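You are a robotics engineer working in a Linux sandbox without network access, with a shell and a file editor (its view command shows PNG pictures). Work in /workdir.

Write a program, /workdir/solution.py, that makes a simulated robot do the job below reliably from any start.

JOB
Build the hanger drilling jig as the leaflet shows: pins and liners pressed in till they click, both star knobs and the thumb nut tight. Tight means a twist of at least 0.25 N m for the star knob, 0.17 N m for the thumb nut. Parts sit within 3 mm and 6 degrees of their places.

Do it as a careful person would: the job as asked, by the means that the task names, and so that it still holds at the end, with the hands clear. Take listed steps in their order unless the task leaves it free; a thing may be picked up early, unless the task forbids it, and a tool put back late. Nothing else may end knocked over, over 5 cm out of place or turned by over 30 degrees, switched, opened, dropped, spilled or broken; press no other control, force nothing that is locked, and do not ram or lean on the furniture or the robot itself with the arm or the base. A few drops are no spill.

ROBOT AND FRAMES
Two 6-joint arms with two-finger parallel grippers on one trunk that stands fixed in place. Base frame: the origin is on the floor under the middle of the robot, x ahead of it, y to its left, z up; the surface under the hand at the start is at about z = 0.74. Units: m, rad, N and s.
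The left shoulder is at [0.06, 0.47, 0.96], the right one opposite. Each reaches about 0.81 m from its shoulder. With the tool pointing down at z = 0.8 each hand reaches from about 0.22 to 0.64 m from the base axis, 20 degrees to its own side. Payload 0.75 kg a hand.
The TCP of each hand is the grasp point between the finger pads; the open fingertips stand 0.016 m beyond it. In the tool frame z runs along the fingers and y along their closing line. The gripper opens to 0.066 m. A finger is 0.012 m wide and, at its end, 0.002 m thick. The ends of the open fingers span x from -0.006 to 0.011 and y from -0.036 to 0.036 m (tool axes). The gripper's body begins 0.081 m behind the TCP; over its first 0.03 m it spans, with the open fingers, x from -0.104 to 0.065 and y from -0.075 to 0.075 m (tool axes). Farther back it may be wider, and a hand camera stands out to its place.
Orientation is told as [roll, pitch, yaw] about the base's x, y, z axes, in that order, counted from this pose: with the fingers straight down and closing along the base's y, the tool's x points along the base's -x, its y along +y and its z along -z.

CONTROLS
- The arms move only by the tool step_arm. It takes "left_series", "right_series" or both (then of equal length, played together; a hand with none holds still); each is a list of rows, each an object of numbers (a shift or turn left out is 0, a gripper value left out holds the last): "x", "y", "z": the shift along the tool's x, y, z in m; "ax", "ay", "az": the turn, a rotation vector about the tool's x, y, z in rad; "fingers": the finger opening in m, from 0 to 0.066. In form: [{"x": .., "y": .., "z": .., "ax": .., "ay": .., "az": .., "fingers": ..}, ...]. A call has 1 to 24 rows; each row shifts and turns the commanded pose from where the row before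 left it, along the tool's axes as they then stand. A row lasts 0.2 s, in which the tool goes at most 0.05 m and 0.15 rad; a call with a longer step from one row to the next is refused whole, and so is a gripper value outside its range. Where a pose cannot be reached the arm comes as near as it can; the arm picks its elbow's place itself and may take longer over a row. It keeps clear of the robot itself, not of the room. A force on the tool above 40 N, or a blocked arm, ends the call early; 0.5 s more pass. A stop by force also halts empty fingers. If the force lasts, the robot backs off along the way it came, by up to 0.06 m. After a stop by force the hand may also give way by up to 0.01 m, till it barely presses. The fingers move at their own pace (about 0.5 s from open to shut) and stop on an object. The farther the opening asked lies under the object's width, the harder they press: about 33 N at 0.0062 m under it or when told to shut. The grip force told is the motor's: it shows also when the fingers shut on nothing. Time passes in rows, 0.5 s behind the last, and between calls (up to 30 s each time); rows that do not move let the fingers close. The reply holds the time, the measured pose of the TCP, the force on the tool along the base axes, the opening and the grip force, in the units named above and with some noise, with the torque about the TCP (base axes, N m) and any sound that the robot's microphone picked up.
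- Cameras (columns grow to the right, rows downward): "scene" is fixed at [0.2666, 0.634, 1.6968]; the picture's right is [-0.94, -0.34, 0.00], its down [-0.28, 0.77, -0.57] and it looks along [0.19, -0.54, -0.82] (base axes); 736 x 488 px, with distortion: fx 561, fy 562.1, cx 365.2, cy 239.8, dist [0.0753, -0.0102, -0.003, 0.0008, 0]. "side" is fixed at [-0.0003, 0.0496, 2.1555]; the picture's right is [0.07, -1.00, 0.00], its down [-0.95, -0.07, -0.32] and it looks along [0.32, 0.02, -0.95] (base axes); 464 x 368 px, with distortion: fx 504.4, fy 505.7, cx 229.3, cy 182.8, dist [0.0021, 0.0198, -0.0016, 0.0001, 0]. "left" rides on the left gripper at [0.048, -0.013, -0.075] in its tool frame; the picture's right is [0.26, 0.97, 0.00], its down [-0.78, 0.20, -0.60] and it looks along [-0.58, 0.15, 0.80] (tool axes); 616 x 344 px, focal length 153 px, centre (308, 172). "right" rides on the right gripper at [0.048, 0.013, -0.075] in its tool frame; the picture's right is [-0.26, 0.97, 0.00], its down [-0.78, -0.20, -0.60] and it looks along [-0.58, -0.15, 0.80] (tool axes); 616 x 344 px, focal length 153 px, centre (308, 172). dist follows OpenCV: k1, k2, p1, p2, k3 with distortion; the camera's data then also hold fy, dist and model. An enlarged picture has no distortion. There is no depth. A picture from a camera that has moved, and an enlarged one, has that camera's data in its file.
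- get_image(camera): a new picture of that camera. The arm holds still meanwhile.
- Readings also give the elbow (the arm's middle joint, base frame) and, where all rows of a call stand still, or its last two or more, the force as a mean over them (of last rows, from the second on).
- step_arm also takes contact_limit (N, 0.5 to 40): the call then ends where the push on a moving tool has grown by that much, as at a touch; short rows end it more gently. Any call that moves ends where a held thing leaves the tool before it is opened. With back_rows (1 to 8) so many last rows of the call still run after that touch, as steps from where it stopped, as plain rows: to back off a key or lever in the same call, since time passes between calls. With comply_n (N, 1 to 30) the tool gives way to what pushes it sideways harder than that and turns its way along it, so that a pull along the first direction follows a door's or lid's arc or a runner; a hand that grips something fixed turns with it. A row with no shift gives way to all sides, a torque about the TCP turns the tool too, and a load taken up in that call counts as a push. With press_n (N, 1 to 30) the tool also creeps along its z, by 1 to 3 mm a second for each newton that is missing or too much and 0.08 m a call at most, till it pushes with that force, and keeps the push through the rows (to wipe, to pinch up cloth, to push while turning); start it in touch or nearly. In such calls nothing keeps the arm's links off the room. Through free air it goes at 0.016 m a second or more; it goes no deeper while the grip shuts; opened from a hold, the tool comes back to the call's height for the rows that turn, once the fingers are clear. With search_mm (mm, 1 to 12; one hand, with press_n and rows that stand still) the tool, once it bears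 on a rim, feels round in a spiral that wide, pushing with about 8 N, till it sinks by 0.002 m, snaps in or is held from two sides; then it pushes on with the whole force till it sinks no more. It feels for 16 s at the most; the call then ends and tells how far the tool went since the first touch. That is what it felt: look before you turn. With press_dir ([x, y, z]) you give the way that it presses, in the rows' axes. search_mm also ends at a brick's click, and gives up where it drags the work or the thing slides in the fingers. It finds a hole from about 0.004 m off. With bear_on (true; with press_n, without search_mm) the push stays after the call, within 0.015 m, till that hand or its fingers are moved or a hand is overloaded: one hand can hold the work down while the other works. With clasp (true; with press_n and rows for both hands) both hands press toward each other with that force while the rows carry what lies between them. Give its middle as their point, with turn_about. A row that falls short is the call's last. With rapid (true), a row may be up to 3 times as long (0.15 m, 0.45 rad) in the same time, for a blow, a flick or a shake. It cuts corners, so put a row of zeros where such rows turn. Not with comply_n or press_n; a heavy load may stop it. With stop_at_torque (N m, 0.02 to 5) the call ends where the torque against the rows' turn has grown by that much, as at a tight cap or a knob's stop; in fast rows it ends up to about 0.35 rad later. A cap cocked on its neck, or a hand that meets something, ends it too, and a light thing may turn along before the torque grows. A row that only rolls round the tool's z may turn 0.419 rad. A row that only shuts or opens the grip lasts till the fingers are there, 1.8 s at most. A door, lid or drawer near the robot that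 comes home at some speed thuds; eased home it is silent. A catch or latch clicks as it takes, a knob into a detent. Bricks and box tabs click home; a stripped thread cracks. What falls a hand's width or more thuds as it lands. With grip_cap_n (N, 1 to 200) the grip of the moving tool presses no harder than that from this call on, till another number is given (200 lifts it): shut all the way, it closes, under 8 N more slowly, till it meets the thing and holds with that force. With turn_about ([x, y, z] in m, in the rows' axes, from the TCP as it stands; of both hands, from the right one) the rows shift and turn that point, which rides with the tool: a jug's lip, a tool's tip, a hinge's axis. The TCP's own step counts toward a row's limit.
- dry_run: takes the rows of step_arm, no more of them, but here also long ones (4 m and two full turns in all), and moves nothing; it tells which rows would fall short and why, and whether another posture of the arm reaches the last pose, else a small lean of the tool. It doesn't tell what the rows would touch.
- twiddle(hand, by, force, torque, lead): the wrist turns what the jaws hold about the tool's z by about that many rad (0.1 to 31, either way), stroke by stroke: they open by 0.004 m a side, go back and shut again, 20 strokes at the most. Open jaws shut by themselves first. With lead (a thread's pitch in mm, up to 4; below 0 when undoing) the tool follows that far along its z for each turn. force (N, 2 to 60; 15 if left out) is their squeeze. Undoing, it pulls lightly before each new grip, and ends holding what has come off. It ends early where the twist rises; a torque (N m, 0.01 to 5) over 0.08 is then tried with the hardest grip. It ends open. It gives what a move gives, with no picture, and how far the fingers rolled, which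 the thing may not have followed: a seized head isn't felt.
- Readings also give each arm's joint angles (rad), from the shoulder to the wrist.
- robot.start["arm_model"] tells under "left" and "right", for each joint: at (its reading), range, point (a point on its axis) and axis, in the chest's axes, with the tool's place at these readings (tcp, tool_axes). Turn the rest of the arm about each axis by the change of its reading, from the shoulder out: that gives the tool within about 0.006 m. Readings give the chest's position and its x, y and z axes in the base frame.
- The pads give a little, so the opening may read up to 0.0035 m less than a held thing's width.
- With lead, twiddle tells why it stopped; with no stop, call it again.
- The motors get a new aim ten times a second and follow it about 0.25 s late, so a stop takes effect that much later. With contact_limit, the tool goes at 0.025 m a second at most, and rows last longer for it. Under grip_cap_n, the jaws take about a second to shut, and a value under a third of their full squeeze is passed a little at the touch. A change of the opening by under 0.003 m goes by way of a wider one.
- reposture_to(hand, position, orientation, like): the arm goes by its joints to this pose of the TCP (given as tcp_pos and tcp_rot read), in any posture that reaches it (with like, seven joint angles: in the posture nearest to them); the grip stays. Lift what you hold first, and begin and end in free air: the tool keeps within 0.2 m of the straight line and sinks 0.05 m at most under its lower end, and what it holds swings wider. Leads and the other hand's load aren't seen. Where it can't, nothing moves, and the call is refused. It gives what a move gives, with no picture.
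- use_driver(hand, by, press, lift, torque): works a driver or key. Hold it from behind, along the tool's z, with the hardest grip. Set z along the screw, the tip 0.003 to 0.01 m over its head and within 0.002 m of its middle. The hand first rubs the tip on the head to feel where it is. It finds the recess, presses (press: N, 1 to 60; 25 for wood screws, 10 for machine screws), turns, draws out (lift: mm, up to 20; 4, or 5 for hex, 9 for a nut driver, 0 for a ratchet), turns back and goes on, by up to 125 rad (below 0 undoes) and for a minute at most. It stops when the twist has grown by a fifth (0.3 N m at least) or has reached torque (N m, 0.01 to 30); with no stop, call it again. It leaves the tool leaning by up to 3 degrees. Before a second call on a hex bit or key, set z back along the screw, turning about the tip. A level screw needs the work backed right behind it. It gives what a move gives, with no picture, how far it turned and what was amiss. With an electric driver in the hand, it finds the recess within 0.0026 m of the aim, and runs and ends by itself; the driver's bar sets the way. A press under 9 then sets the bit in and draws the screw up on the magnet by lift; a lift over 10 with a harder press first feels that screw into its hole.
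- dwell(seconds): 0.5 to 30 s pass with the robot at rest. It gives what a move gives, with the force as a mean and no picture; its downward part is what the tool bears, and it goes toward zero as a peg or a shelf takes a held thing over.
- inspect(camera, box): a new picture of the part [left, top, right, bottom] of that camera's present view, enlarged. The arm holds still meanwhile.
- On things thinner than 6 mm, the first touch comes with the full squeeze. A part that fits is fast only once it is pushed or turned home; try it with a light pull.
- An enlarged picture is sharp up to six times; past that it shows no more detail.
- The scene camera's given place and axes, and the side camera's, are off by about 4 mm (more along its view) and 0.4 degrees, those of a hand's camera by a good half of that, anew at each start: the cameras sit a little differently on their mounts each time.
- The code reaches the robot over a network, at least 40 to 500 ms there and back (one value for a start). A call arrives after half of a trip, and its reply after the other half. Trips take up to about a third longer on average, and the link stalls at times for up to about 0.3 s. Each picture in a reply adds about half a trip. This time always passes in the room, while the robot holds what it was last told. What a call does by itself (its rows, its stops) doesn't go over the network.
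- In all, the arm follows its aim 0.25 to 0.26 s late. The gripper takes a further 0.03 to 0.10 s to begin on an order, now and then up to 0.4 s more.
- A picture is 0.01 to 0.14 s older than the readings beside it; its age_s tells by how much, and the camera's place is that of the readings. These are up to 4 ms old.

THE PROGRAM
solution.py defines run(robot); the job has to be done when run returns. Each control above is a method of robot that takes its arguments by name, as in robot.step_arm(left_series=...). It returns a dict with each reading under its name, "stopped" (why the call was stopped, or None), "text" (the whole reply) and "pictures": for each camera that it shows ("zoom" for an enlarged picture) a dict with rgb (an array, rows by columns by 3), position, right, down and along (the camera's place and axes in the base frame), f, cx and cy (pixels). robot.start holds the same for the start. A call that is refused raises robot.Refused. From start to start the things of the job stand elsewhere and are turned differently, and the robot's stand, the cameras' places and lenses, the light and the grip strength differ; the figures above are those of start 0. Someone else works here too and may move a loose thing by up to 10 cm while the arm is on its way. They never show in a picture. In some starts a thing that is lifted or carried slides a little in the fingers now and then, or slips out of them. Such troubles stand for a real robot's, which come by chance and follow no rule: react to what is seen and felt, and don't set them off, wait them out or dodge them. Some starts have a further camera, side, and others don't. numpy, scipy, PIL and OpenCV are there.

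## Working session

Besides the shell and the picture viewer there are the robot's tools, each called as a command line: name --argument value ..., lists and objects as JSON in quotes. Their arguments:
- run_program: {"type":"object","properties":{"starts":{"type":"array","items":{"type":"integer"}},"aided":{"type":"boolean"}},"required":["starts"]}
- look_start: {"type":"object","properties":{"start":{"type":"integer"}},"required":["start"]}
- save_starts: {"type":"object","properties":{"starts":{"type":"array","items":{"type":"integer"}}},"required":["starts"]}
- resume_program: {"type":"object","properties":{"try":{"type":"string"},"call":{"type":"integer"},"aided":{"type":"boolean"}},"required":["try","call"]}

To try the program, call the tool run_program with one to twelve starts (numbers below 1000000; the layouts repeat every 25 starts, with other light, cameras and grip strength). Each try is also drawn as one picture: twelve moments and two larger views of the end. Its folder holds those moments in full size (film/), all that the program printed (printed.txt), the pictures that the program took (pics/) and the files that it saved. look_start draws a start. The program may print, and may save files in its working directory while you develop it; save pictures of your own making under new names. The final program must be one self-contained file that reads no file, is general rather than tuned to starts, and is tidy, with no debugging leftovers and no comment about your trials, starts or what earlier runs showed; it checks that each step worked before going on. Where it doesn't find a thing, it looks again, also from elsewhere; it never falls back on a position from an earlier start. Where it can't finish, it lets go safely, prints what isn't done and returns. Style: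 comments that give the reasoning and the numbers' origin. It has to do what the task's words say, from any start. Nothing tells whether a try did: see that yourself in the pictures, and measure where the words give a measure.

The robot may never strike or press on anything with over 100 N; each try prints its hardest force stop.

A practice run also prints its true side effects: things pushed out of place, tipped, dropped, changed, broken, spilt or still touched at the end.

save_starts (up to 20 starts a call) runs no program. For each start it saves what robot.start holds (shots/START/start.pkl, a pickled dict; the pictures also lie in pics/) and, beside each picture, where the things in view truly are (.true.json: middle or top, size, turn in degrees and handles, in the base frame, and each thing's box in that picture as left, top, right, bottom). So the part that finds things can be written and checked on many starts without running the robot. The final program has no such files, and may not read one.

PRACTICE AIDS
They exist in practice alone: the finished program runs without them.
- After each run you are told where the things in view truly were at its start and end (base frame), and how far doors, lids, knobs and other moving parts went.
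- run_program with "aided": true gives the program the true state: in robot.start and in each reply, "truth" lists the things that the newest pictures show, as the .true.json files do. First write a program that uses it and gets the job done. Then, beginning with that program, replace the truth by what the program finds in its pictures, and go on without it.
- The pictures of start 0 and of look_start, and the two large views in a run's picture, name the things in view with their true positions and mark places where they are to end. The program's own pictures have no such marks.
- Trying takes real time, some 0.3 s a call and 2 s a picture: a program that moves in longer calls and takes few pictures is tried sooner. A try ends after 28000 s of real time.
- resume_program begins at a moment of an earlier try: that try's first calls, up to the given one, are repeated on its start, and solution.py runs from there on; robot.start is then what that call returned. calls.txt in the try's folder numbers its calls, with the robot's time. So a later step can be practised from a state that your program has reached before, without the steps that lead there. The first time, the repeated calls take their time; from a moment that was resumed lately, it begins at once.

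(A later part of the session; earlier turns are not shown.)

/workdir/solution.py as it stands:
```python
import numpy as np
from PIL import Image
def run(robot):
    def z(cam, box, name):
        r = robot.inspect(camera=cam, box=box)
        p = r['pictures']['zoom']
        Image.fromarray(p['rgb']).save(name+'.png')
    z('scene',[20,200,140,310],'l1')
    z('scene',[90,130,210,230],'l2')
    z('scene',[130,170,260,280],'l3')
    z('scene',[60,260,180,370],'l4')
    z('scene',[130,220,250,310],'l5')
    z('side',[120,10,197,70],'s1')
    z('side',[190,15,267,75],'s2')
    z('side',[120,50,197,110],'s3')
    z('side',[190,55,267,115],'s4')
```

View /workdir/pics/leaf.png

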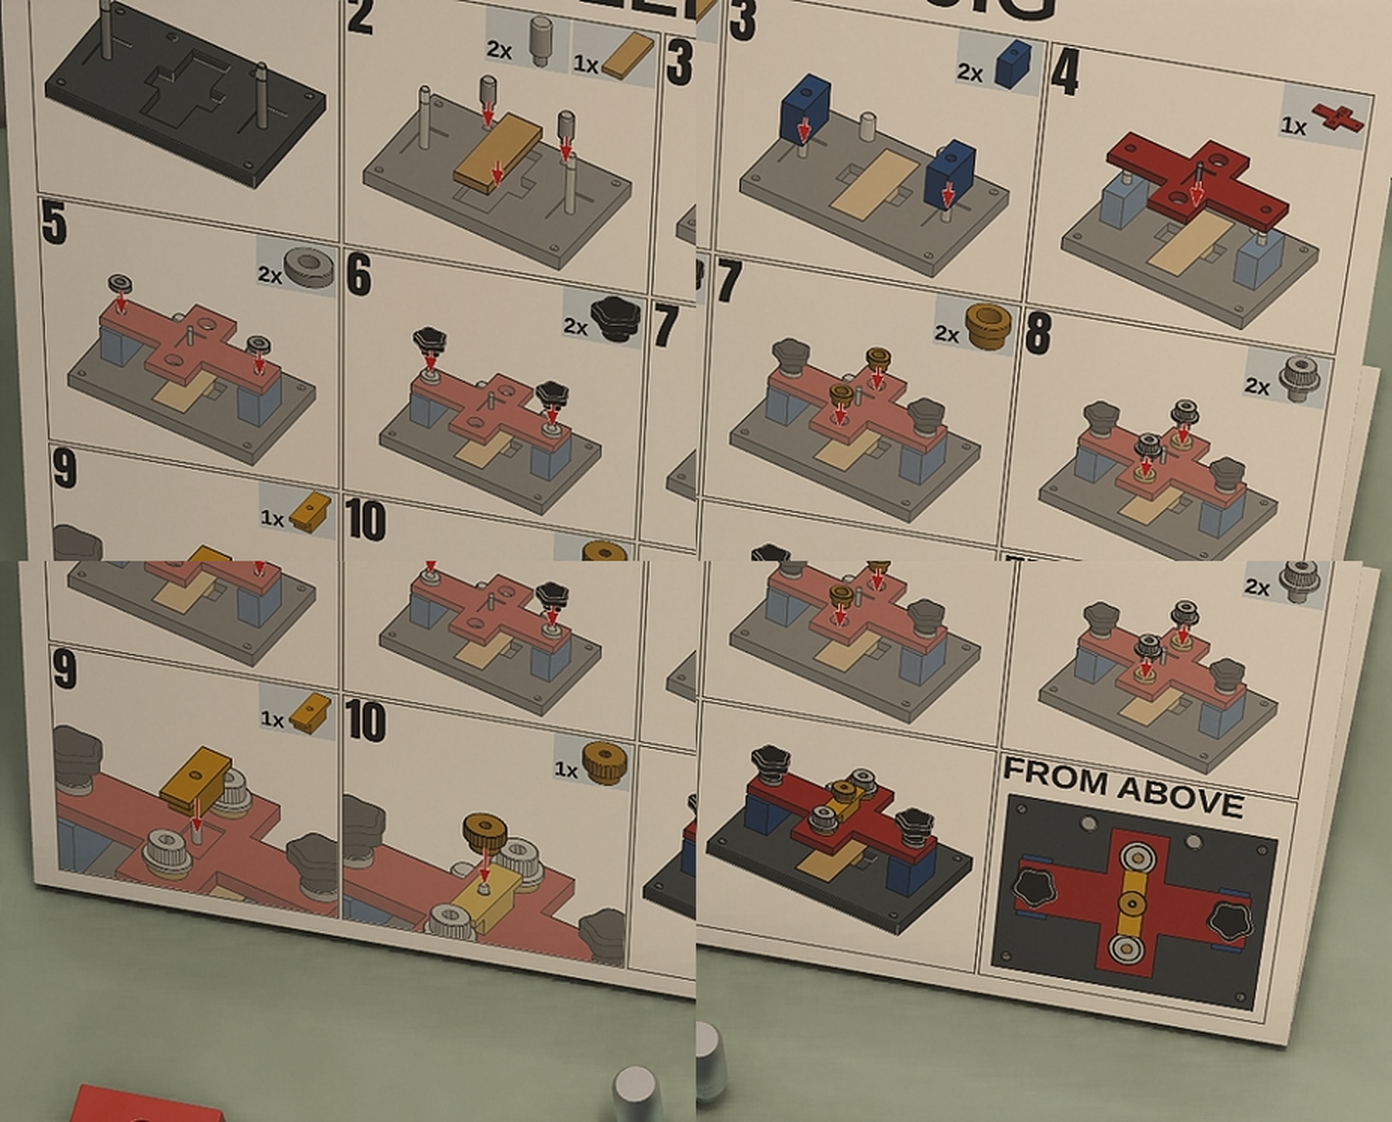

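View /workdir/pics/leaf2.png

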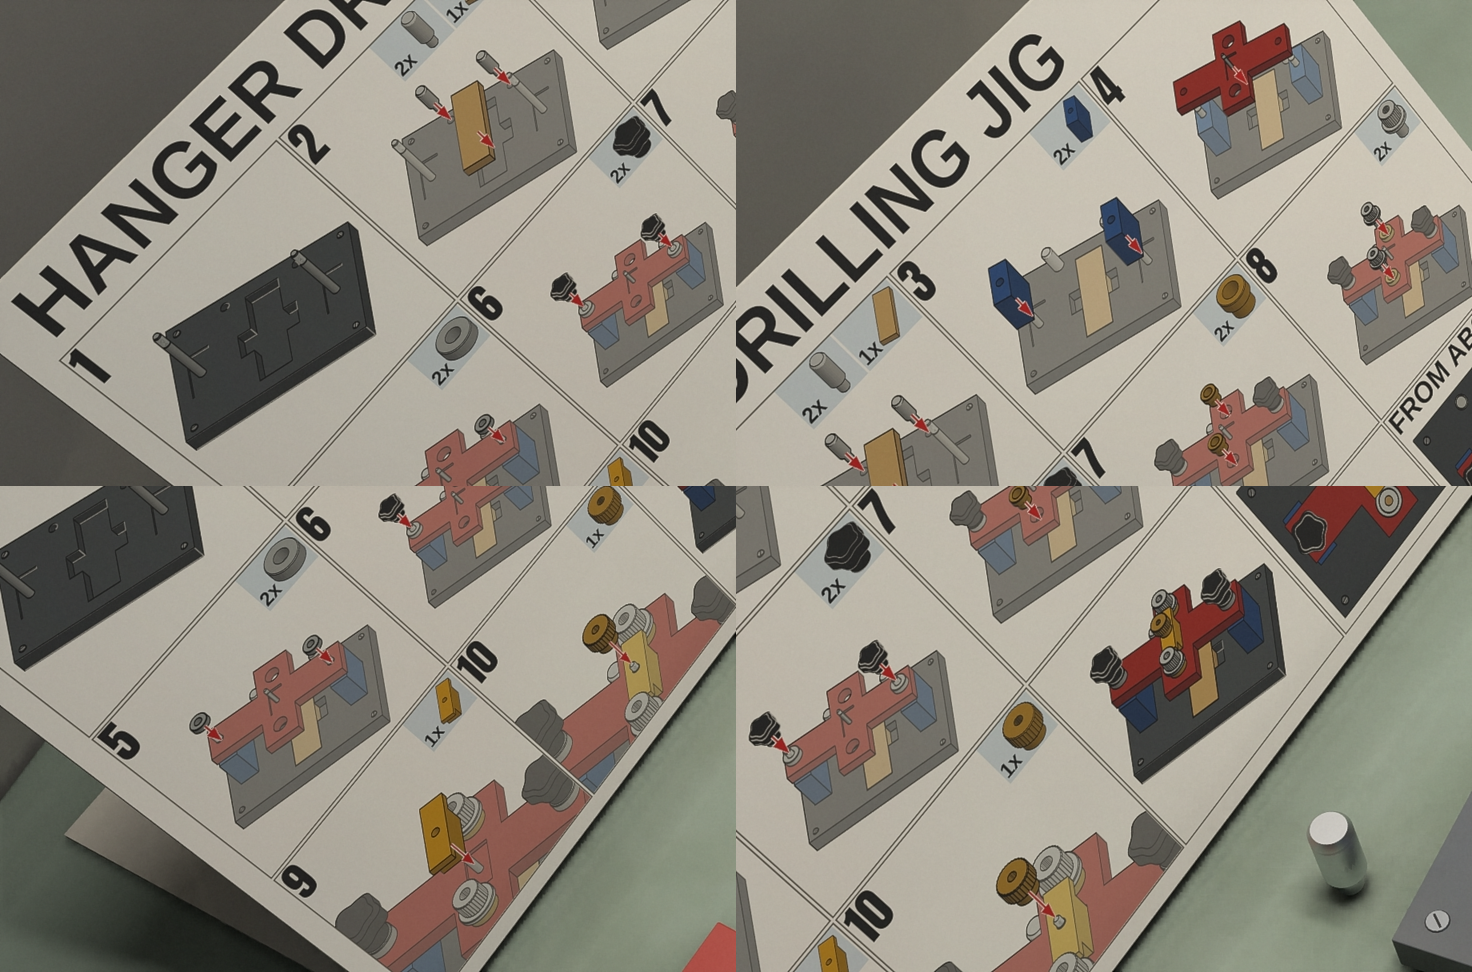

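View /workdir/pics/ov0.png

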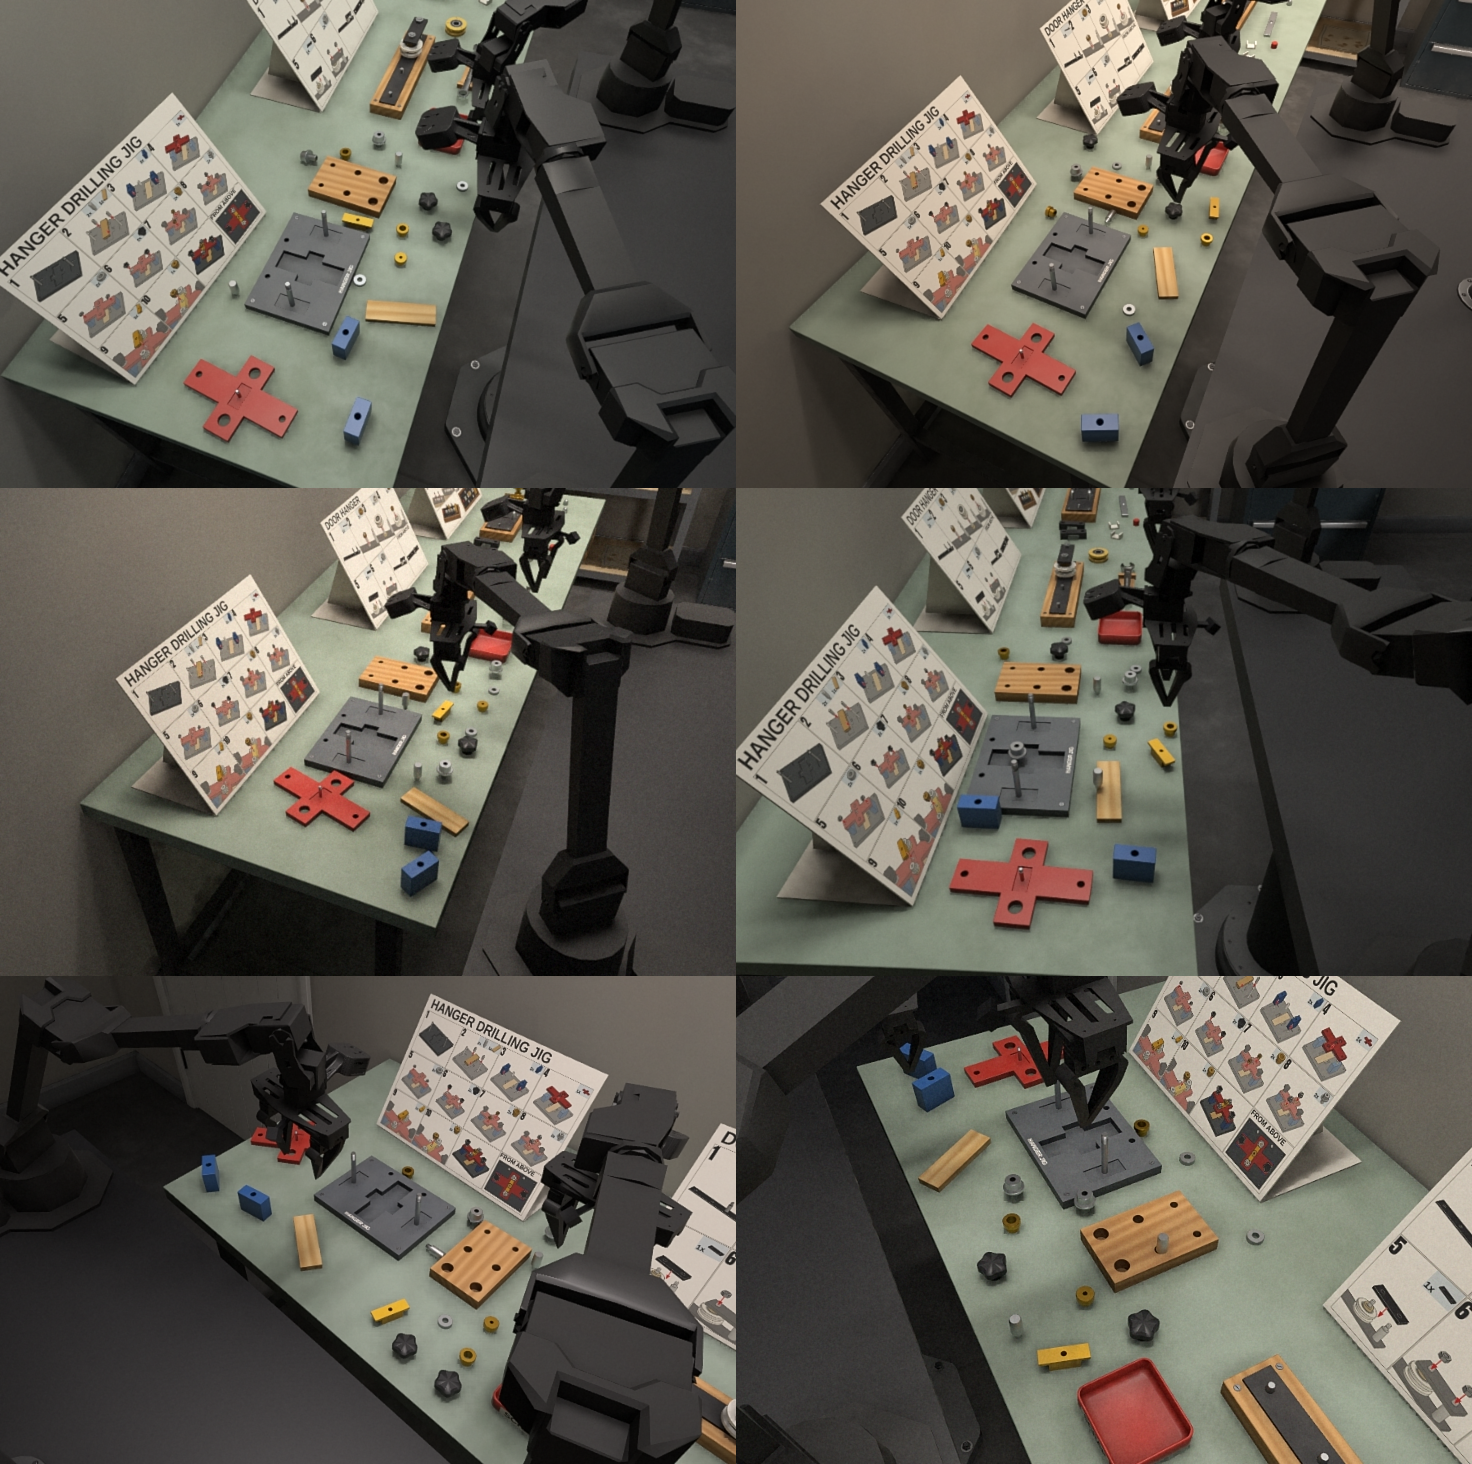

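```bash
cd /workdir; cat shots/3/pics/000_side.true.json | head -c 1500; echo; python3 - <<'EOF'
import json,glob,collections
allp=collections.defaultdict(list)
for i in range(20):
    seen={}
    for f in glob.glob(f'shots/{i}/pics/*.true.json'):
        j=json.load(open(f))
        L=j if isinstance(j,list) else j.get('things',j)
        for t in L:
            seen[(t['name'],tuple(t['centre']))]=t
    print(i,len(seen), [ (t['name'],t['centre'],t['yaw'],t['tilt'],t['foot_top_z']) for t in seen.values() if t['tilt']>2 or abs(t['foot_top_z'][0]-0.74)>0.0015])
    for t in seen.values(): allp[t['name']].append(t['centre']+[t['yaw']])
import numpy as np
for k,v in allp.items():
    v=np.array(v); print(k,len(v),v.min(0),v.max(0))
EOF
```

```text
{"time_s": 0.0, "things": [{"name": "backing strip", "centre": [0.423, 0.078, 0.746], "size": [0.04, 0.13, 0.012], "yaw": -177.0, "tilt": 0, "foot_top_z": [0.74, 0.752], "box": [158, 164, 202, 186]}, {"name": "guide plate", "centre": [0.539, 0.26, 0.758], "size": [0.2, 0.14, 0.036], "yaw": -3.0, "tilt": 0, "foot_top_z": [0.74, 0.776], "box": [102, 86, 149, 152]}, {"name": "riser block", "centre": [0.623, 0.151, 0.764], "size": [0.026, 0.06, 0.049], "yaw": 90.0, "tilt": 0, "foot_top_z": [0.74, 0.789], "box": [163, 86, 180, 114]}, {"name": "thick washer", "centre": [0.381, -0.278, 0.744], "size": [0.025, 0.024, 0.008], "yaw": 145.0, "tilt": 0, "foot_top_z": [0.74, 0.748], "box": [293, 218, 302, 226]}, {"name": "drill bushing", "centre": [0.393, -0.216, 0.758], "size": [0.032, 0.03, 0.037], "yaw": -169.0, "tilt": 0, "foot_top_z": [0.74, 0.777], "box": [271, 205, 283, 216]}, {"name": "riser block", "centre": [0.379, 0.234, 0.764], "size": [0.026, 0.06, 0.049], "yaw": -94.0, "tilt": 0, "foot_top_z": [0.74, 0.789]}, {"name": "thick washer",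 "centre": [0.542, -0.382, 0.744], "size": [0.025, 0.024, 0.008], "yaw": -96.0, "tilt": 0, "foot_top_z": [0.74, 0.748]}, {"name": "drill bushing", "centre": [0.586, 0.016, 0.764], "size": [0.032, 0.03, 0.037], "yaw": -100.0, "tilt": 0, "foot_top_z": [0.746, 0.783], "box": [208, 117, 220, 129]}, {"name": "keeper bar", "centre": [0.333, -0.009, 0.751], "size": [0.02, 0.064, 0.021], "yaw": 29.0, "tilt": 0, "foot_top_z": [0.74, 0.761], "box": [186, 2
0 16 [('drill bushing', [0.685, -0.151, 0.756], -58.0, 105, [0.732, 0.78])]
1 16 [('brass liner', [0.634, 0.064, 0.752], 86.0, 90, [0.735, 0.77]), ('stop pin', [0.505, 0.017, 0.748], -1.0, 90, [0.738, 0.757])]
2 16 []
3 16 [('drill bushing', [0.586, 0.016, 0.764], -100.0, 0, [0.746, 0.783]), ('stop pin', [0.441, 0.077, 0.772], -39.0, 0, [0.752, 0.792])]
4 16 [('stop pin', [0.496, -0.082, 0.748], 0.0, 90, [0.738, 0.757])]
5 16 [('stop pin', [0.518, -0.292, 0.772], 32.0, 0, [0.752, 0.792])]
6 16 [('drill bushing', [0.563, -0.17, 0.756], 104.0, 105, [0.732, 0.78]), ('stop pin', [0.555, -0.024, 0.766], 164.0, 0, [0.746, 0.786]), ('stop pin', [0.384, -0.196, 0.748], 146.0, 90, [0.738, 0.757])]
7 16 [('brass liner', [0.331, 0.114, 0.762], -157.0, 0, [0.752, 0.771]), ('brass liner', [0.569, -0.279, 0.752], -33.0, 76, [0.733, 0.77])]
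8 16 [('stop pin', [0.491, 0.011, 0.766], -176.0, 0, [0.746, 0.786])]
9 16 [('stop pin', [0.34, 0.083, 0.772], 97.0, 0, [0.752, 0.792])]
10 16 []
11 16 [('stop pin', [0.374, -0.221, 0.748], 62.0, 90, [0.737, 0.759])]
12 16 [('stop pin', [0.576, -0.154, 0.759], -103.0, 32, [0.737, 0.781])]
13 16 [('stop pin', [0.534, -0.183, 0.748], -180.0, 90, [0.737, 0.759]), ('stop pin', [0.486, -0.031, 0.766], 134.0, 0, [0.746, 0.786])]
14 16 []
15 16 [('brass liner', [0.341, 0.078, 0.762], 59.0, 0, [0.752, 0.771])]
16 16 [('drill bushing', [0.473, -0.189, 0.763], -53.0, 0, [0.745, 0.782])]
17 16 []
18 16 []
19 16 []
backing strip 20 [ 3.09e-01 -8.40e-02  7.46e-01 -1.77e+02] [  0.423   0.209   0.746 156.   ]
guide plate 20 [ 4.86e-01  1.69e-01  7.58e-01 -1.78e+02] [  0.585   0.412   0.758 172.   ]
riser block 40 [   0.284   -0.17     0.764 -170.   ] [  0.623   0.473   0.764 179.   ]
thick washer 40 [   0.262   -0.382    0.744 -178.   ] [  0.657   0.231   0.744 174.   ]
drill bushing 40 [   0.278   -0.338    0.756 -169.   ] [7.22e-01 1.42e-01 7.64e-01 1.74e+02]
keeper bar 20 [   0.266   -0.374    0.751 -176.   ] [5.21e-01 1.71e-01 7.51e-01 1.74e+02]
stop pin 40 [   0.293   -0.35     0.748 -180.   ] [  0.686   0.212   0.772 164.   ]
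star knob 40 [   0.297   -0.43     0.754 -166.   ] [7.22e-01 1.58e-01 7.54e-01 1.80e+02]
brass liner 40 [   0.27    -0.381    0.75  -175.   ] [6.82e-01 1.44e-01 7.62e-01 1.64e+02]
thumb nut 20 [   0.268   -0.407    0.749 -179.   ] [6.16e-01 3.80e-02 7.49e-01 1.44e+02]
```

View /workdir/pics/ov1.png

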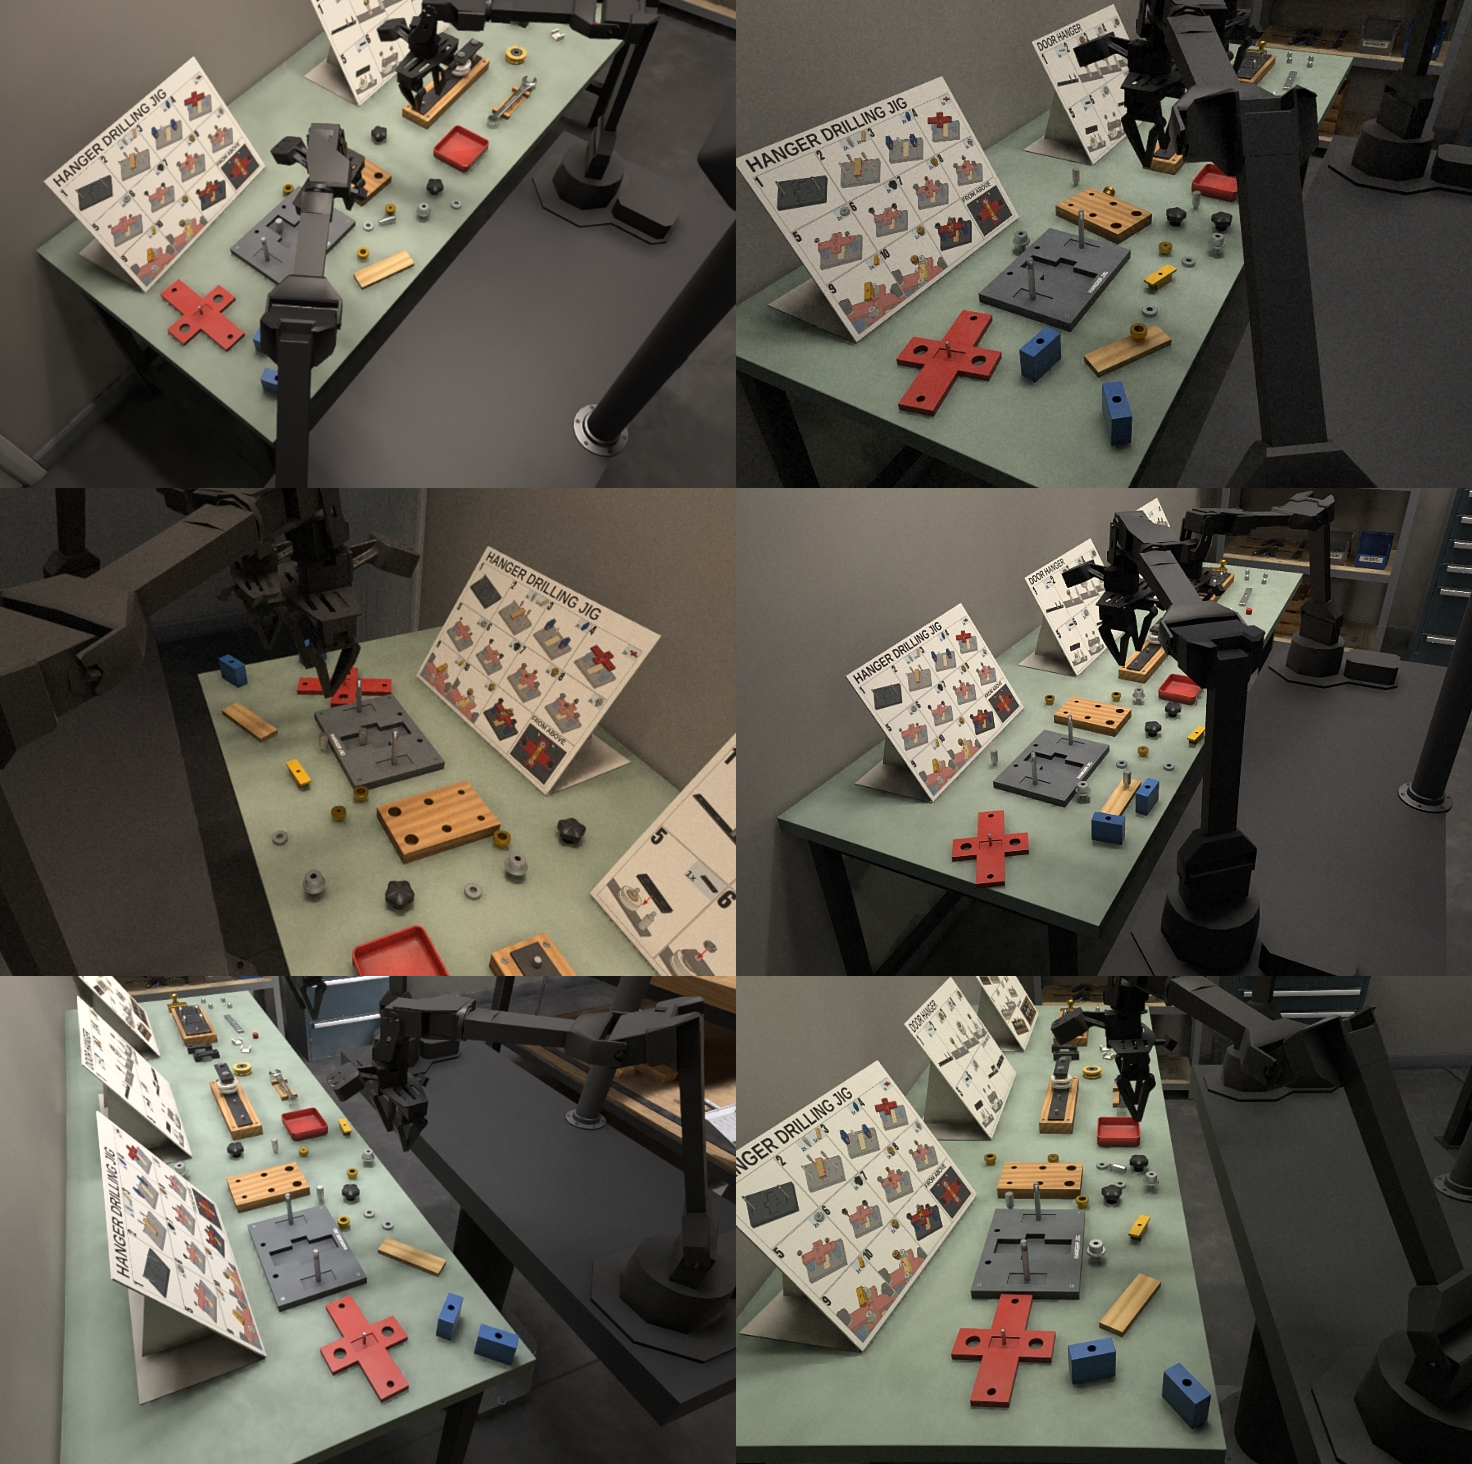

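```bash
mkdir -p /workdir/dev; cd /workdir; cat > dev/base0.py <<'EOF'
import time, pickle
import numpy as np
from PIL import Image
from scipy.spatial.transform import Rotation as Rot
DOWN = np.diag([-1., 1., -1.])
def rot_of(rpy): return Rot.from_euler('xyz', rpy).as_matrix() @ DOWN
def rpy_of(R): return Rot.from_matrix(R @ DOWN).as_euler('xyz')
LOG = []
class Arm:
    def __init__(s, robot, h):
        s.robot, s.h = robot, h
        s.r = robot.start
        s.p, s.R = s.pose()
    def pose(s): return np.array(s.r[s.h+'_tcp_pos']), rot_of(s.r[s.h+'_tcp_rot'])
    def rows(s, p, R, v=0.04, w=0.12, fingers=None):
        rv = Rot.from_matrix(s.R.T @ R).as_rotvec()
        n = int(max(1, np.ceil(np.linalg.norm(p-s.p)/v), np.ceil(np.linalg.norm(rv)/w)))
        out = []; Rc = s.R
        for i in range(n):
            d = Rc.T @ (p-s.p)/n
            row = dict(zip(('x','y','z','ax','ay','az'), map(float, np.r_[d, rv/n])))
            if fingers is not None: row['fingers'] = fingers
            out.append(row); Rc = Rc @ Rot.from_rotvec(rv/n).as_matrix()
        return out
    def step(s, rows, **kw):
        t = time.time()
        s.r = s.robot.step_arm(**{s.h+'_series': rows}, **kw)
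        s.dt = time.time()-t
        return s.r
    def go(s, p, R, v=0.04, fingers=None, quiet=False, **kw):
        p = np.array(p, float)
        rows = s.rows(p, R, v, fingers=fingers)
        for i in range(0, len(rows), 24): s.step(rows[i:i+24], **kw)
        s.p, s.R = p, R
        if not quiet: s.show()
    def show(s, tag=''):
        p, R = s.pose(); r = s.r
        print(tag, s.h, 't', r['time_s'], 'pos', np.round(p, 4), 'err mm', np.round((p-s.p)*1e3, 1), 'deg', np.round(np.degrees(Rot.from_matrix(R@s.R.T).as_rotvec()), 1), 'F', r[s.h+'_contact_force'], 'T', r[s.h+'_ft_torque'], 'w', r[s.h+'_width'], r[s.h+'_grip_force'], r['stopped'], list(r['pictures']), 'real %.1f' % s.dt)
def keep(r, tag):
    d = {k: v for k, v in r.items() if k != 'pictures'}
    d['pictures'] = {c: dict(p) for c, p in r['pictures'].items()}
    d['tag'] = tag
    LOG.append(d)
def dump(): pickle.dump(LOG, open('log.pkl', 'wb'))
EOF
cat dev/base0.py > solution.py; cat >> solution.py <<'EOF'
def run(robot):
    L = Arm(robot, 'left'); Rr = Arm(robot, 'right')
    keep(robot.start, 'start')
    Rr.go([0.3,-0.35,1.05], DOWN)
    print(Rr.r['text'])
    L.go([0.45,0.13,0.95], DOWN)
    L.go([0.55,0.13,0.90], DOWN)
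    L.step([{}]); L.show('still')
    L.step([{}]); L.show('still')
    t=time.time(); r=robot.get_image(camera='left'); print(time.time()-t); keep(r,'a'); print(r['text'])
    t=time.time(); r=robot.inspect(camera='left', box=[205,60,411,175]); print(time.time()-t); keep(r,'b'); print(r['text'], list(r.keys()))
    for i in range(6):
        L.go(L.p+[0.001,0,0], DOWN)
    for i in range(6):
        L.go(L.p+[-0.001,0,0], DOWN)
    for i in range(6):
        L.go(L.p+[0,0.001,0], DOWN)
    for i in range(6):
        L.go(L.p+[0,-0.001,0], DOWN)
    for i in range(6):
        L.go(L.p+[0,0,0.001], DOWN)
    for i in range(6):
        L.go(L.p+[0,0,-0.001], DOWN)
    L.go(L.p, DOWN, fingers=0.02)
    r=robot.inspect(camera='left', box=[205,60,411,175]); keep(r,'c')
    L.go(L.p, DOWN, fingers=0.0)
    r=robot.inspect(camera='left', box=[205,60,411,175]); keep(r,'d')
    r=robot.get_image(camera='left'); keep(r,'e')
    r=robot.get_image(camera='scene'); keep(r,'f')
    dump()
EOF
```

```text
(no output)
```

run_program --starts '[0]'

```text
start 0: the program ran to its end; ended at 40 s after 49 calls; force stops 0; side effects: none; picture: runs/004_start0/film.png
truly, at the start (base frame, m): backing strip middle [0.374, 0.149, 0.746], turned 105.0 degrees; guide plate middle [0.585, 0.393, 0.758], turned 172.0 degrees; riser block middle [0.379, 0.369, 0.764], turned -1.0 degrees; thick washer middle [0.341, -0.191, 0.744], turned -39.0 degrees; drill bushing middle [0.685, -0.151, 0.756], turned -58.0 degrees; riser block middle [0.449, 0.238, 0.764], turned -5.0 degrees; thick washer middle [0.471, 0.107, 0.744], turned -178.0 degrees; drill bushing middle [0.553, -0.25, 0.758], turned 35.0 degrees; keeper bar middle [0.521, -0.019, 0.751], turned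 94.0 degrees; stop pin middle [0.686, 0.212, 0.76], turned 21.0 degrees; star knob middle [0.399, -0.116, 0.754], turned 56.0 degrees; brass liner middle [0.427, -0.03, 0.75], turned -120.0 degrees; stop pin middle [0.492, -0.205, 0.76], turned 67.0 degrees; star knob middle [0.348, -0.05, 0.754], turned -97.0 degrees; brass liner middle [0.613, -0.19, 0.75], turned -50.0 degrees; thumb nut middle [0.409, 0.038, 0.749], turned -148.0 degrees
truly, at the end (base frame, m): backing strip middle [0.374, 0.149, 0.746], turned 105.0 degrees; guide plate middle [0.585, 0.393, 0.758], turned 172.0 degrees; riser block middle [0.379, 0.369, 0.764], turned -1.0 degrees; thick washer middle [0.341, -0.191, 0.744], turned -39.0 degrees; drill bushing middle [0.685, -0.151, 0.756], turned -58.0 degrees; riser block middle [0.449, 0.238, 0.764], turned -5.0 degrees; thick washer middle [0.471, 0.107, 0.744], turned -178.0 degrees; drill bushing middle [0.553, -0.25, 0.758], turned 35.0 degrees; keeper bar middle [0.521, -0.019, 0.751], turned 94.0 degrees; stop pin middle [0.686, 0.212, 0.76], turned 21.0 degrees; star knob middle [0.399, -0.116, 0.754], turned 56.0 degrees; brass liner middle [0.427, -0.03, 0.75], turned -120.0 degrees; stop pin middle [0.492, -0.205, 0.76], turned 67.0 degrees; star knob middle [0.348, -0.05, 0.754], turned -97.0 degrees; brass liner middle [0.613, -0.19, 0.75], turned -50.0 degrees; thumb nut middle [0.409, 0.038, 0.749], turned -148.0 degrees
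0.2  0.2 -0.2] F [-11.3, 8.3, -1.6] T [0.02, -0.08, -0.02] w 0.0661 0.1 None [] real 0.5
 left t 27.2 pos [0.5355 0.1307 0.9043] err mm [-14.5   0.7   4.3] deg [-0.2  0.2 -0.2] F [-15.2, 11.3, -2.5] T [0.03, -0.12, -0.04] w 0.0661 0.0 None [] real 1.5
 left t 28.1 pos [0.5364 0.1303 0.9039] err mm [-13.6   0.3   2.9] deg [-0.4  0.  -0.2] F [7.5, -4.5, 1.9] T [0.05, 0.02, -0.05] w 0.0661 0.1 None [] real 0.6
 left t 28.9 pos [0.536  0.1305 0.9016] err mm [-14.    0.5  -0.4] deg [-0.2  0.2 -0.2] F [10.3, -6.7, 1.8] T [0.06, 0.03, -0.09] w 0.0661 0.1 None [] real 0.6
 left t 29.7 pos [0.5345 0.1315 0.9018] err mm [-15.5   1.5  -1.2] deg [ 0.1  0.6 -0.2] F [-10.6, 8.3, -2.9] T [-0.01, -0.08, -0.07] w 0.0661 0.0 None [] real 0.8
 left t 30.5 pos [0.5343 0.1316 0.9019] err mm [-15.7   1.6  -2.1] deg [ 0.1  0.7 -0.2] F [-8.5, 6.6, -2.4] T [0.02, -0.12, -0.1] w 0.0661 0.0 None [] real 0.5
 left t 31.3 pos [0.5355 0.1307 0.9091] err mm [-14.5   0.7   4.1] deg [-0.2  0.2 -0.2] F [-14.9, 10.4, -2.6] T [0.0, -0.08, -0.08] w 0.0661 0.2 None [] real 0.6
 left t 32.4 pos [0.536  0.1303 0.9105] err mm [-14.    0.3   4.5] deg [-0.3  0.2 -0.2] F [-13.2, 8.7, -1.2] T [0.04, -0.05, -0.07] w 0.0661 0.0 None [] real 0.9
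 left t 33.2 pos [0.5369 0.1298 0.9022] err mm [-13.1  -0.2  -2.8] deg [-0.1  0.4 -0.2] F [10.3, -6.6, 0.9] T [0.09, 0.04, -0.07] w 0.0661 0.0 None [] real 1.1
 left t 34.0 pos [0.5368 0.1298 0.902 ] err mm [-13.2  -0.2  -2. ] deg [-0.1  0.5 -0.2] F [10.5, -6.6, 0.6] T [0.08, 0.03, 0.0] w 0.0661 0.1 None [] real 0.5
 left t 34.8 pos [0.5368 0.1298 0.902 ] err mm [-13.2  -0.2  -1. ] deg [-0.1  0.5 -0.2] F [-0.5, -0.1, -0.1] T [0.04, -0.02, -0.06] w 0.0661 0.0 None [] real 0.5
 left t 35.6 pos [0.5364 0.1298 0.8974] err mm [-13.6  -0.2  -4.6] deg [ 0.1  0.7 -0.2] F [13.7, -9.4, 0.0] T [0.11, 0.02, -0.06] w 0.0661 0.0 None [] real 1.0
 left t 36.5 pos [0.536  0.1299 0.8924] err mm [-14.   -0.1  -8.6] deg [ 0.3  0.9 -0.2] F [16.3, -11.2, 0.9] T [0.08, 0.05, -0.1] w 0.0661 0.0 None [] real 0.7
 left t 37.3 pos [0.536  0.1299 0.8925] err mm [-14.   -0.1  -7.5] deg [ 0.2  0.9 -0.2] F [4.5, -2.8, -1.2] T [-0.06, -0.09, -0.06] w 0.0661 0.0 None [] real 0.6
 left t 38.3 pos [0.5368 0.1295 0.8987] err mm [-13.2  -0.5  -1.3] deg [-0.1  0.4 -0.2] F [8.8, -5.4, 0.9] T [-0.01, 0.14, -0.04] w 0.0199 0.1 None [] real 0.6
 left t 39.5 pos [0.5361 0.1299 0.8986] err mm [-13.9  -0.1  -1.4] deg [ 0.1  0.7 -0.2] F [-9.3, 6.6, -2.1] T [-0.03, -0.08, -0.03] w 0.0 25.2 None [] real 1.2
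```

```bash
cd /workdir; ls runs; cat runs/004*/printed.txt | cut -c1-230; ls runs/004*/pics
```

```text
002_start0
003_start0
004_start0
 right t 1.8 pos [ 0.3012 -0.3505  1.05  ] err mm [ 1.2 -0.5  0. ] deg [ 0.5 -0.2 -0.2] F [5.2, 3.7, 3.2] T [-0.03, -0.06, -0.11] w 0.0661 0.1 None [] real 1.3
time_s: 1.8
left_tcp_pos: [0.2627, 0.1247, 1.094]
left_tcp_rot: [0.021, 0.012, 0.0]
left_contact_force: [-0.1, 0.6, 0.2]
left_ft_torque: [0.06, 0.13, -0.01]
left_width: 0.0661
left_grip_force: 0.1
left_joint angles: [1.04, 0.168, 0.0, 1.243, 0.0, 1.756, 1.038]
left_elbow: [0.1151, 0.376, 1.2462]
right_tcp_pos: [0.3012, -0.3505, 1.05]
right_tcp_rot: [0.009, -0.004, -0.004]
right_contact_force: [5.2, 3.7, 3.2]
right_ft_torque: [-0.03, -0.06, -0.11]
right_width: 0.0661
right_grip_force: 0.1
right_joint angles: [0.456, -0.302, 0.0, 1.92, 0.007, 1.517, 0.457]
right_elbow: [0.031, -0.4839, 1.264]
right joints allow a turn about the tool's z of: [2.618, -3.491]
chest position: [-0.0001, -0.0002, 0.96]
chest axes: [[1.0, 0.0, 0.0], [0.0, 1.0, 0.0], [0.0, 0.0, 1.0]]
 left t 3.6 pos [0.4464 0.13   0.9494] err mm [-3.6  0.  -0.6] deg [0.2 0.6 0.3] F [-10.6, 9.0, -2.5] T [0.02, 0.07, 0.09] w 0.0661 0.1 None [] real 1.1
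 left t 5.0 pos [0.5362 0.1264 0.9021] err mm [-13.8  -3.6   2.1] deg [0.1 0.5 0.1] F [-4.9, 3.0, 0.8] T [0.03, -0.08, 0.13] w 0.0661 0.0 None [] real 1.2
still left t 5.8 pos [0.5363 0.1265 0.9021] err mm [-13.7  -3.5   2.1] deg [0.1 0.5 0.1] F [-4.9, 3.5, 0.5] T [0.03, -0.07, 0.1] w 0.0661 0.1 None [] real 1.3
still left t 6.7 pos [0.5363 0.1265 0.9021] err mm [-13.7  -3.5   2.1] deg [0.1 0.5 0.1] F [-5.0, 2.5, 2.5] T [-0.04, -0.11, 0.12] w 0.0661 0.0 None [] real 0.5
0.6525986194610596
taken
0.6179416179656982
2.99 times; it has an f, cx and cy of its own ['stopped', 'text', '2.99 times; it has an f, cx and cy of its own', 'pictures']
 left t 7.8 pos [0.5363 0.1266 0.9022] err mm [-14.7  -3.4   2.2] deg [0.1 0.5 0.1] F [-4.7, 3.2, 1.3] T [0.01, -0.07, 0.09] w 0.0661 0.1 None [] real 0.6
 left t 8.7 pos [0.5366 0.1265 0.9023] err mm [-15.4  -3.5   2.3] deg [ 0.1  0.4 -0. ] F [-3.8, 2.3, 1.7] T [-0.01, -0.11, 0.1] w 0.0661 0.1 None [] real 0.7
 left t 9.5 pos [0.5367 0.1266 0.9024] err mm [-16.3  -3.4   2.4] deg [ 0.1  0.4 -0. ] F [-3.8, 1.7, 1.8] T [0.01, 0.03, 0.1] w 0.0661 0.0 None [] real 0.7
 left t 10.3 pos [0.5367 0.1265 0.9022] err mm [-17.3  -3.5   2.2] deg [0.  0.4 0. ] F [-3.6, 1.8, 1.1] T [-0.01, 0.03, 0.03] w 0.0661 0.0 None [] real 0.8
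 left t 11.1 pos [0.5372 0.1267 0.9023] err mm [-17.8  -3.3   2.3] deg [ 0.   0.3 -0.1] F [-4.4, 2.1, 1.9] T [0.04, 0.08, 0.1] w 0.0661 0.1 None [] real 1.2
 left t 12.0 pos [0.5372 0.1269 0.9023] err mm [-18.8  -3.1   2.3] deg [ 0.   0.4 -0.1] F [-3.4, 1.4, 1.1] T [-0.03, -0.08, 0.06] w 0.0661 0.1 None [] real 0.6
 left t 12.8 pos [0.5372 0.127  0.9025] err mm [-17.8  -3.    2.5] deg [ 0.   0.4 -0.1] F [-2.9, 2.2, 0.9] T [-0.08, -0.08, 0.11] w 0.0661 0.1 None [] real 0.5
 left t 13.6 pos [0.5373 0.127  0.9025] err mm [-16.7  -3.    2.5] deg [ 0.   0.3 -0.1] F [-2.7, 1.6, 1.9] T [0.0, 0.05, 0.07] w 0.0661 0.0 None [] real 0.5
 left t 14.5 pos [0.5374 0.1271 0.9025] err mm [-15.6  -2.9   2.5] deg [ 0.   0.3 -0.1] F [-2.4, 1.1, 1.3] T [-0.06, -0.05, 0.05] w 0.0661 0.1 None [] real 0.5
 left t 15.3 pos [0.5373 0.1272 0.9026] err mm [-14.7  -2.8   2.6] deg [ 0.   0.4 -0.1] F [-2.7, 1.4, 1.1] T [-0.03, -0.05, -0.02] w 0.0661 0.0 None [] real 0.5
 left t 16.1 pos [0.5371 0.1274 0.8978] err mm [-13.9  -2.6  -2.2] deg [ 0.2  0.6 -0.1] F [4.2, -4.0, 0.3] T [0.05, 0.08, -0.01] w 0.0661 0.0 None [] real 0.5
 left t 16.9 pos [0.5353 0.1288 0.891 ] err mm [-14.7  -1.2  -9. ] deg [ 0.5  1.  -0.1] F [16.4, -12.5, 0.1] T [0.07, 0.07, -0.02] w 0.0661 0.0 None [] real 1.1
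 left t 17.7 pos [0.5351 0.129  0.8907] err mm [-14.9  -2.   -9.3] deg [ 0.5  1.1 -0. ] F [16.7, -11.3, 0.2] T [0.04, 0.05, 0.01] w 0.0661 0.1 None [] real 0.5
 left t 18.8 pos [0.5339 0.1298 0.89  ] err mm [-16.1  -2.2 -10. ] deg [ 0.5  1.  -0. ] F [14.0, -10.2, -1.9] T [0.01, 0.01, 0.02] w 0.0661 0.0 None [] real 0.6
 left t 19.6 pos [0.5336 0.1301 0.8894] err mm [-16.4  -2.9 -10.6] deg [ 0.5  1.1 -0. ] F [19.0, -13.8, -0.3] T [0.03, 0.08, 0.05] w 0.0661 0.2 None [] real 0.5
 left t 20.4 pos [0.5332 0.1306 0.8899] err mm [-16.8  -3.4 -10.1] deg [ 0.5  1.  -0.1] F [19.0, -14.2, 0.3] T [0.04, 0.09, 0.09] w 0.0661 0.0 None [] real 0.5
 left t 21.2 pos [0.5328 0.1312 0.8902] err mm [-17.2  -3.8  -9.8] deg [ 0.5  1.  -0.1] F [19.2, -14.1, 0.3] T [0.04, 0.05, 0.1] w 0.0661 0.0 None [] real 0.6
 left t 22.1 pos [0.5335 0.1324 0.8899] err mm [-16.5  -3.6 -10.1] deg [ 0.5  1.  -0.1] F [19.1, -13.9, 0.7] T [0.08, 0.06, 0.08] w 0.0661 0.0 None [] real 1.4
 left t 23.1 pos [0.5329 0.1327 0.8905] err mm [-17.1  -2.3  -9.5] deg [ 0.5  1.1 -0.1] F [16.7, -12.6, -0.5] T [0.1, 0.0, 0.12] w 0.0661 0.1 None [] real 0.7
 left t 24.0 pos [0.5325 0.1329 0.892 ] err mm [-17.5  -1.1  -8. ] deg [ 0.5  1.2 -0.2] F [-6.1, 4.5, -4.9] T [-0.02, -0.1, 0.05] w 0.0661 0.0 None [] real 0.7
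 left t 24.8 pos [0.5339 0.1318 0.9001] err mm [-16.1  -1.2   0.1] deg [ 0.   0.5 -0.2] F [-13.2, 8.9, -2.2] T [-0.01, -0.08, 0.02] w 0.0661 0.2 None [] real 0.6
 left t 25.6 pos [0.5348 0.1314 0.9036] err mm [-15.2  -0.6   3.6] deg [-0.2  0.2 -0.2] F [-17.1, 11.4, -2.7] T [0.0, -0.1, 0.0] w 0.0661 0.1 None [] real 0.5
 left t 26.4 pos [0.5351 0.131  0.9043] err mm [-14.9   0.    4.3] deg [-0.2  0.2 -0.2] F [-11.3, 8.3, -1.6] T [0.02, -0.08, -0.02] w 0.0661 0.1 None [] real 0.5
 left t 27.2 pos [0.5355 0.1307 0.9043] err mm [-14.5   0.7   4.3] deg [-0.2  0.2 -0.2] F [-15.2, 11.3, -2.5] T [0.03, -0.12, -0.04] w 0.0661 0.0 None [] real 1.5
 left t 28.1 pos [0.5364 0.1303 0.9039] err mm [-13.6   0.3   2.9] deg [-0.4  0.  -0.2] F [7.5, -4.5, 1.9] T [0.05, 0.02, -0.05] w 0.0661 0.1 None [] real 0.6
 left t 28.9 pos [0.536  0.1305 0.9016] err mm [-14.    0.5  -0.4] deg [-0.2  0.2 -0.2] F [10.3, -6.7, 1.8] T [0.06, 0.03, -0.09] w 0.0661 0.1 None [] real 0.6
 left t 29.7 pos [0.5345 0.1315 0.9018] err mm [-15.5   1.5  -1.2] deg [ 0.1  0.6 -0.2] F [-10.6, 8.3, -2.9] T [-0.01, -0.08, -0.07] w 0.0661 0.0 None [] real 0.8
 left t 30.5 pos [0.5343 0.1316 0.9019] err mm [-15.7   1.6  -2.1] deg [ 0.1  0.7 -0.2] F [-8.5, 6.6, -2.4] T [0.02, -0.12, -0.1] w 0.0661 0.0 None [] real 0.5
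 left t 31.3 pos [0.5355 0.1307 0.9091] err mm [-14.5   0.7   4.1] deg [-0.2  0.2 -0.2] F [-14.9, 10.4, -2.6] T [0.0, -0.08, -0.08] w 0.0661 0.2 None [] real 0.6
 left t 32.4 pos [0.536  0.1303 0.9105] err mm [-14.    0.3   4.5] deg [-0.3  0.2 -0.2] F [-13.2, 8.7, -1.2] T [0.04, -0.05, -0.07] w 0.0661 0.0 None [] real 0.9
 left t 33.2 pos [0.5369 0.1298 0.9022] err mm [-13.1  -0.2  -2.8] deg [-0.1  0.4 -0.2] F [10.3, -6.6, 0.9] T [0.09, 0.04, -0.07] w 0.0661 0.0 None [] real 1.1
 left t 34.0 pos [0.5368 0.1298 0.902 ] err mm [-13.2  -0.2  -2. ] deg [-0.1  0.5 -0.2] F [10.5, -6.6, 0.6] T [0.08, 0.03, 0.0] w 0.0661 0.1 None [] real 0.5
 left t 34.8 pos [0.5368 0.1298 0.902 ] err mm [-13.2  -0.2  -1. ] deg [-0.1  0.5 -0.2] F [-0.5, -0.1, -0.1] T [0.04, -0.02, -0.06] w 0.0661 0.0 None [] real 0.5
 left t 35.6 pos [0.5364 0.1298 0.8974] err mm [-13.6  -0.2  -4.6] deg [ 0.1  0.7 -0.2] F [13.7, -9.4, 0.0] T [0.11, 0.02, -0.06] w 0.0661 0.0 None [] real 1.0
 left t 36.5 pos [0.536  0.1299 0.8924] err mm [-14.   -0.1  -8.6] deg [ 0.3  0.9 -0.2] F [16.3, -11.2, 0.9] T [0.08, 0.05, -0.1] w 0.0661 0.0 None [] real 0.7
 left t 37.3 pos [0.536  0.1299 0.8925] err mm [-14.   -0.1  -7.5] deg [ 0.2  0.9 -0.2] F [4.5, -2.8, -1.2] T [-0.06, -0.09, -0.06] w 0.0661 0.0 None [] real 0.6
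 left t 38.3 pos [0.5368 0.1295 0.8987] err mm [-13.2  -0.5  -1.3] deg [-0.1  0.4 -0.2] F [8.8, -5.4, 0.9] T [-0.01, 0.14, -0.04] w 0.0199 0.1 None [] real 0.6
 left t 39.5 pos [0.5361 0.1299 0.8986] err mm [-13.9  -0.1  -1.4] deg [ 0.1  0.7 -0.2] F [-9.3, 6.6, -2.1] T [-0.03, -0.08, -0.03] w 0.0 25.2 None [] real 1.2
000_left.json
000_left.png
000_right.json
000_right.png
000_scene.json
000_scene.png
000_side.json
000_side.png
007_left.json
007_left.png
008_zoom.json
008_zoom.png
052_zoom.json
052_zoom.png
054_zoom.json
054_zoom.png
055_left.json
055_left.png
056_scene.json
056_scene.png
```

```bash
cd /workdir; python3 - <<'EOF'
import re
s=open('dev/base0.py').read()
s=s.replace("""print(tag, s.h, 't', r['time_s'], 'pos', np.round(p, 4), 'err mm', np.round((p-s.p)*1e3, 1), 'deg', np.round(np.degrees(Rot.from_matrix(R@s.R.T).as_rotvec()), 1), 'F', r[s.h+'_contact_force'], 'T', r[s.h+'_ft_torque'], 'w', r[s.h+'_width'], r[s.h+'_grip_force'], r['stopped'], list(r['pictures']), 'real %.1f' % s.dt)""",
"""print(tag, 't', r['time_s'], 'cmd', np.round(s.p*1e3, 1), 'err', np.round((p-s.p)*1e3, 1), 'deg', np.round(np.degrees(Rot.from_matrix(R@s.R.T).as_rotvec()), 1), 'F', r[s.h+'_contact_force'], r['stopped'] or '')""")
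open('dev/base0.py','w').write(s)
EOF
cat dev/base0.py > solution.py; cat >> solution.py <<'EOF'
def run(robot):
    L = Arm(robot, 'left'); Rr = Arm(robot, 'right')
    Rr.go([0.3,-0.35,1.05], DOWN)
    print(robot.dry_run(left_series=[{'z':0.01}]))
    L.go([0.45,0.13,0.95], DOWN, v=0.02)
    print(robot.dry_run(left_series=[{}])['text'])
    print(robot.dry_run(left_series=[{'x':-0.9}])['text'])
    L.r=robot.dwell(seconds=2); L.show('dwell')
    for k in range(3):
        L.go([0.55,0.13,0.90], DOWN, v=0.01)
        L.go([0.45,0.13,0.95], DOWN, v=0.01)
    for k in range(3):
        L.go([0.55,0.13,0.90], DOWN, v=0.04)
        L.go([0.45,0.13,0.95], DOWN, v=0.04)
    print('z steps')
    for k in range(4): L.go(L.p+[0,0,-0.01], DOWN)
    L.r=robot.dwell(seconds=2); L.show('dwell')
    for k in range(4): L.go(L.p+[0,0,0.01], DOWN)
    print('x steps')
    for k in range(3): L.go(L.p+[0.005,0,0], DOWN)
    for k in range(3): L.go(L.p+[-0.005,0,0], DOWN)
    print('still')
    for k in range(3): L.step([{}]*5); L.show()
EOF
```

```text
(no output)
```

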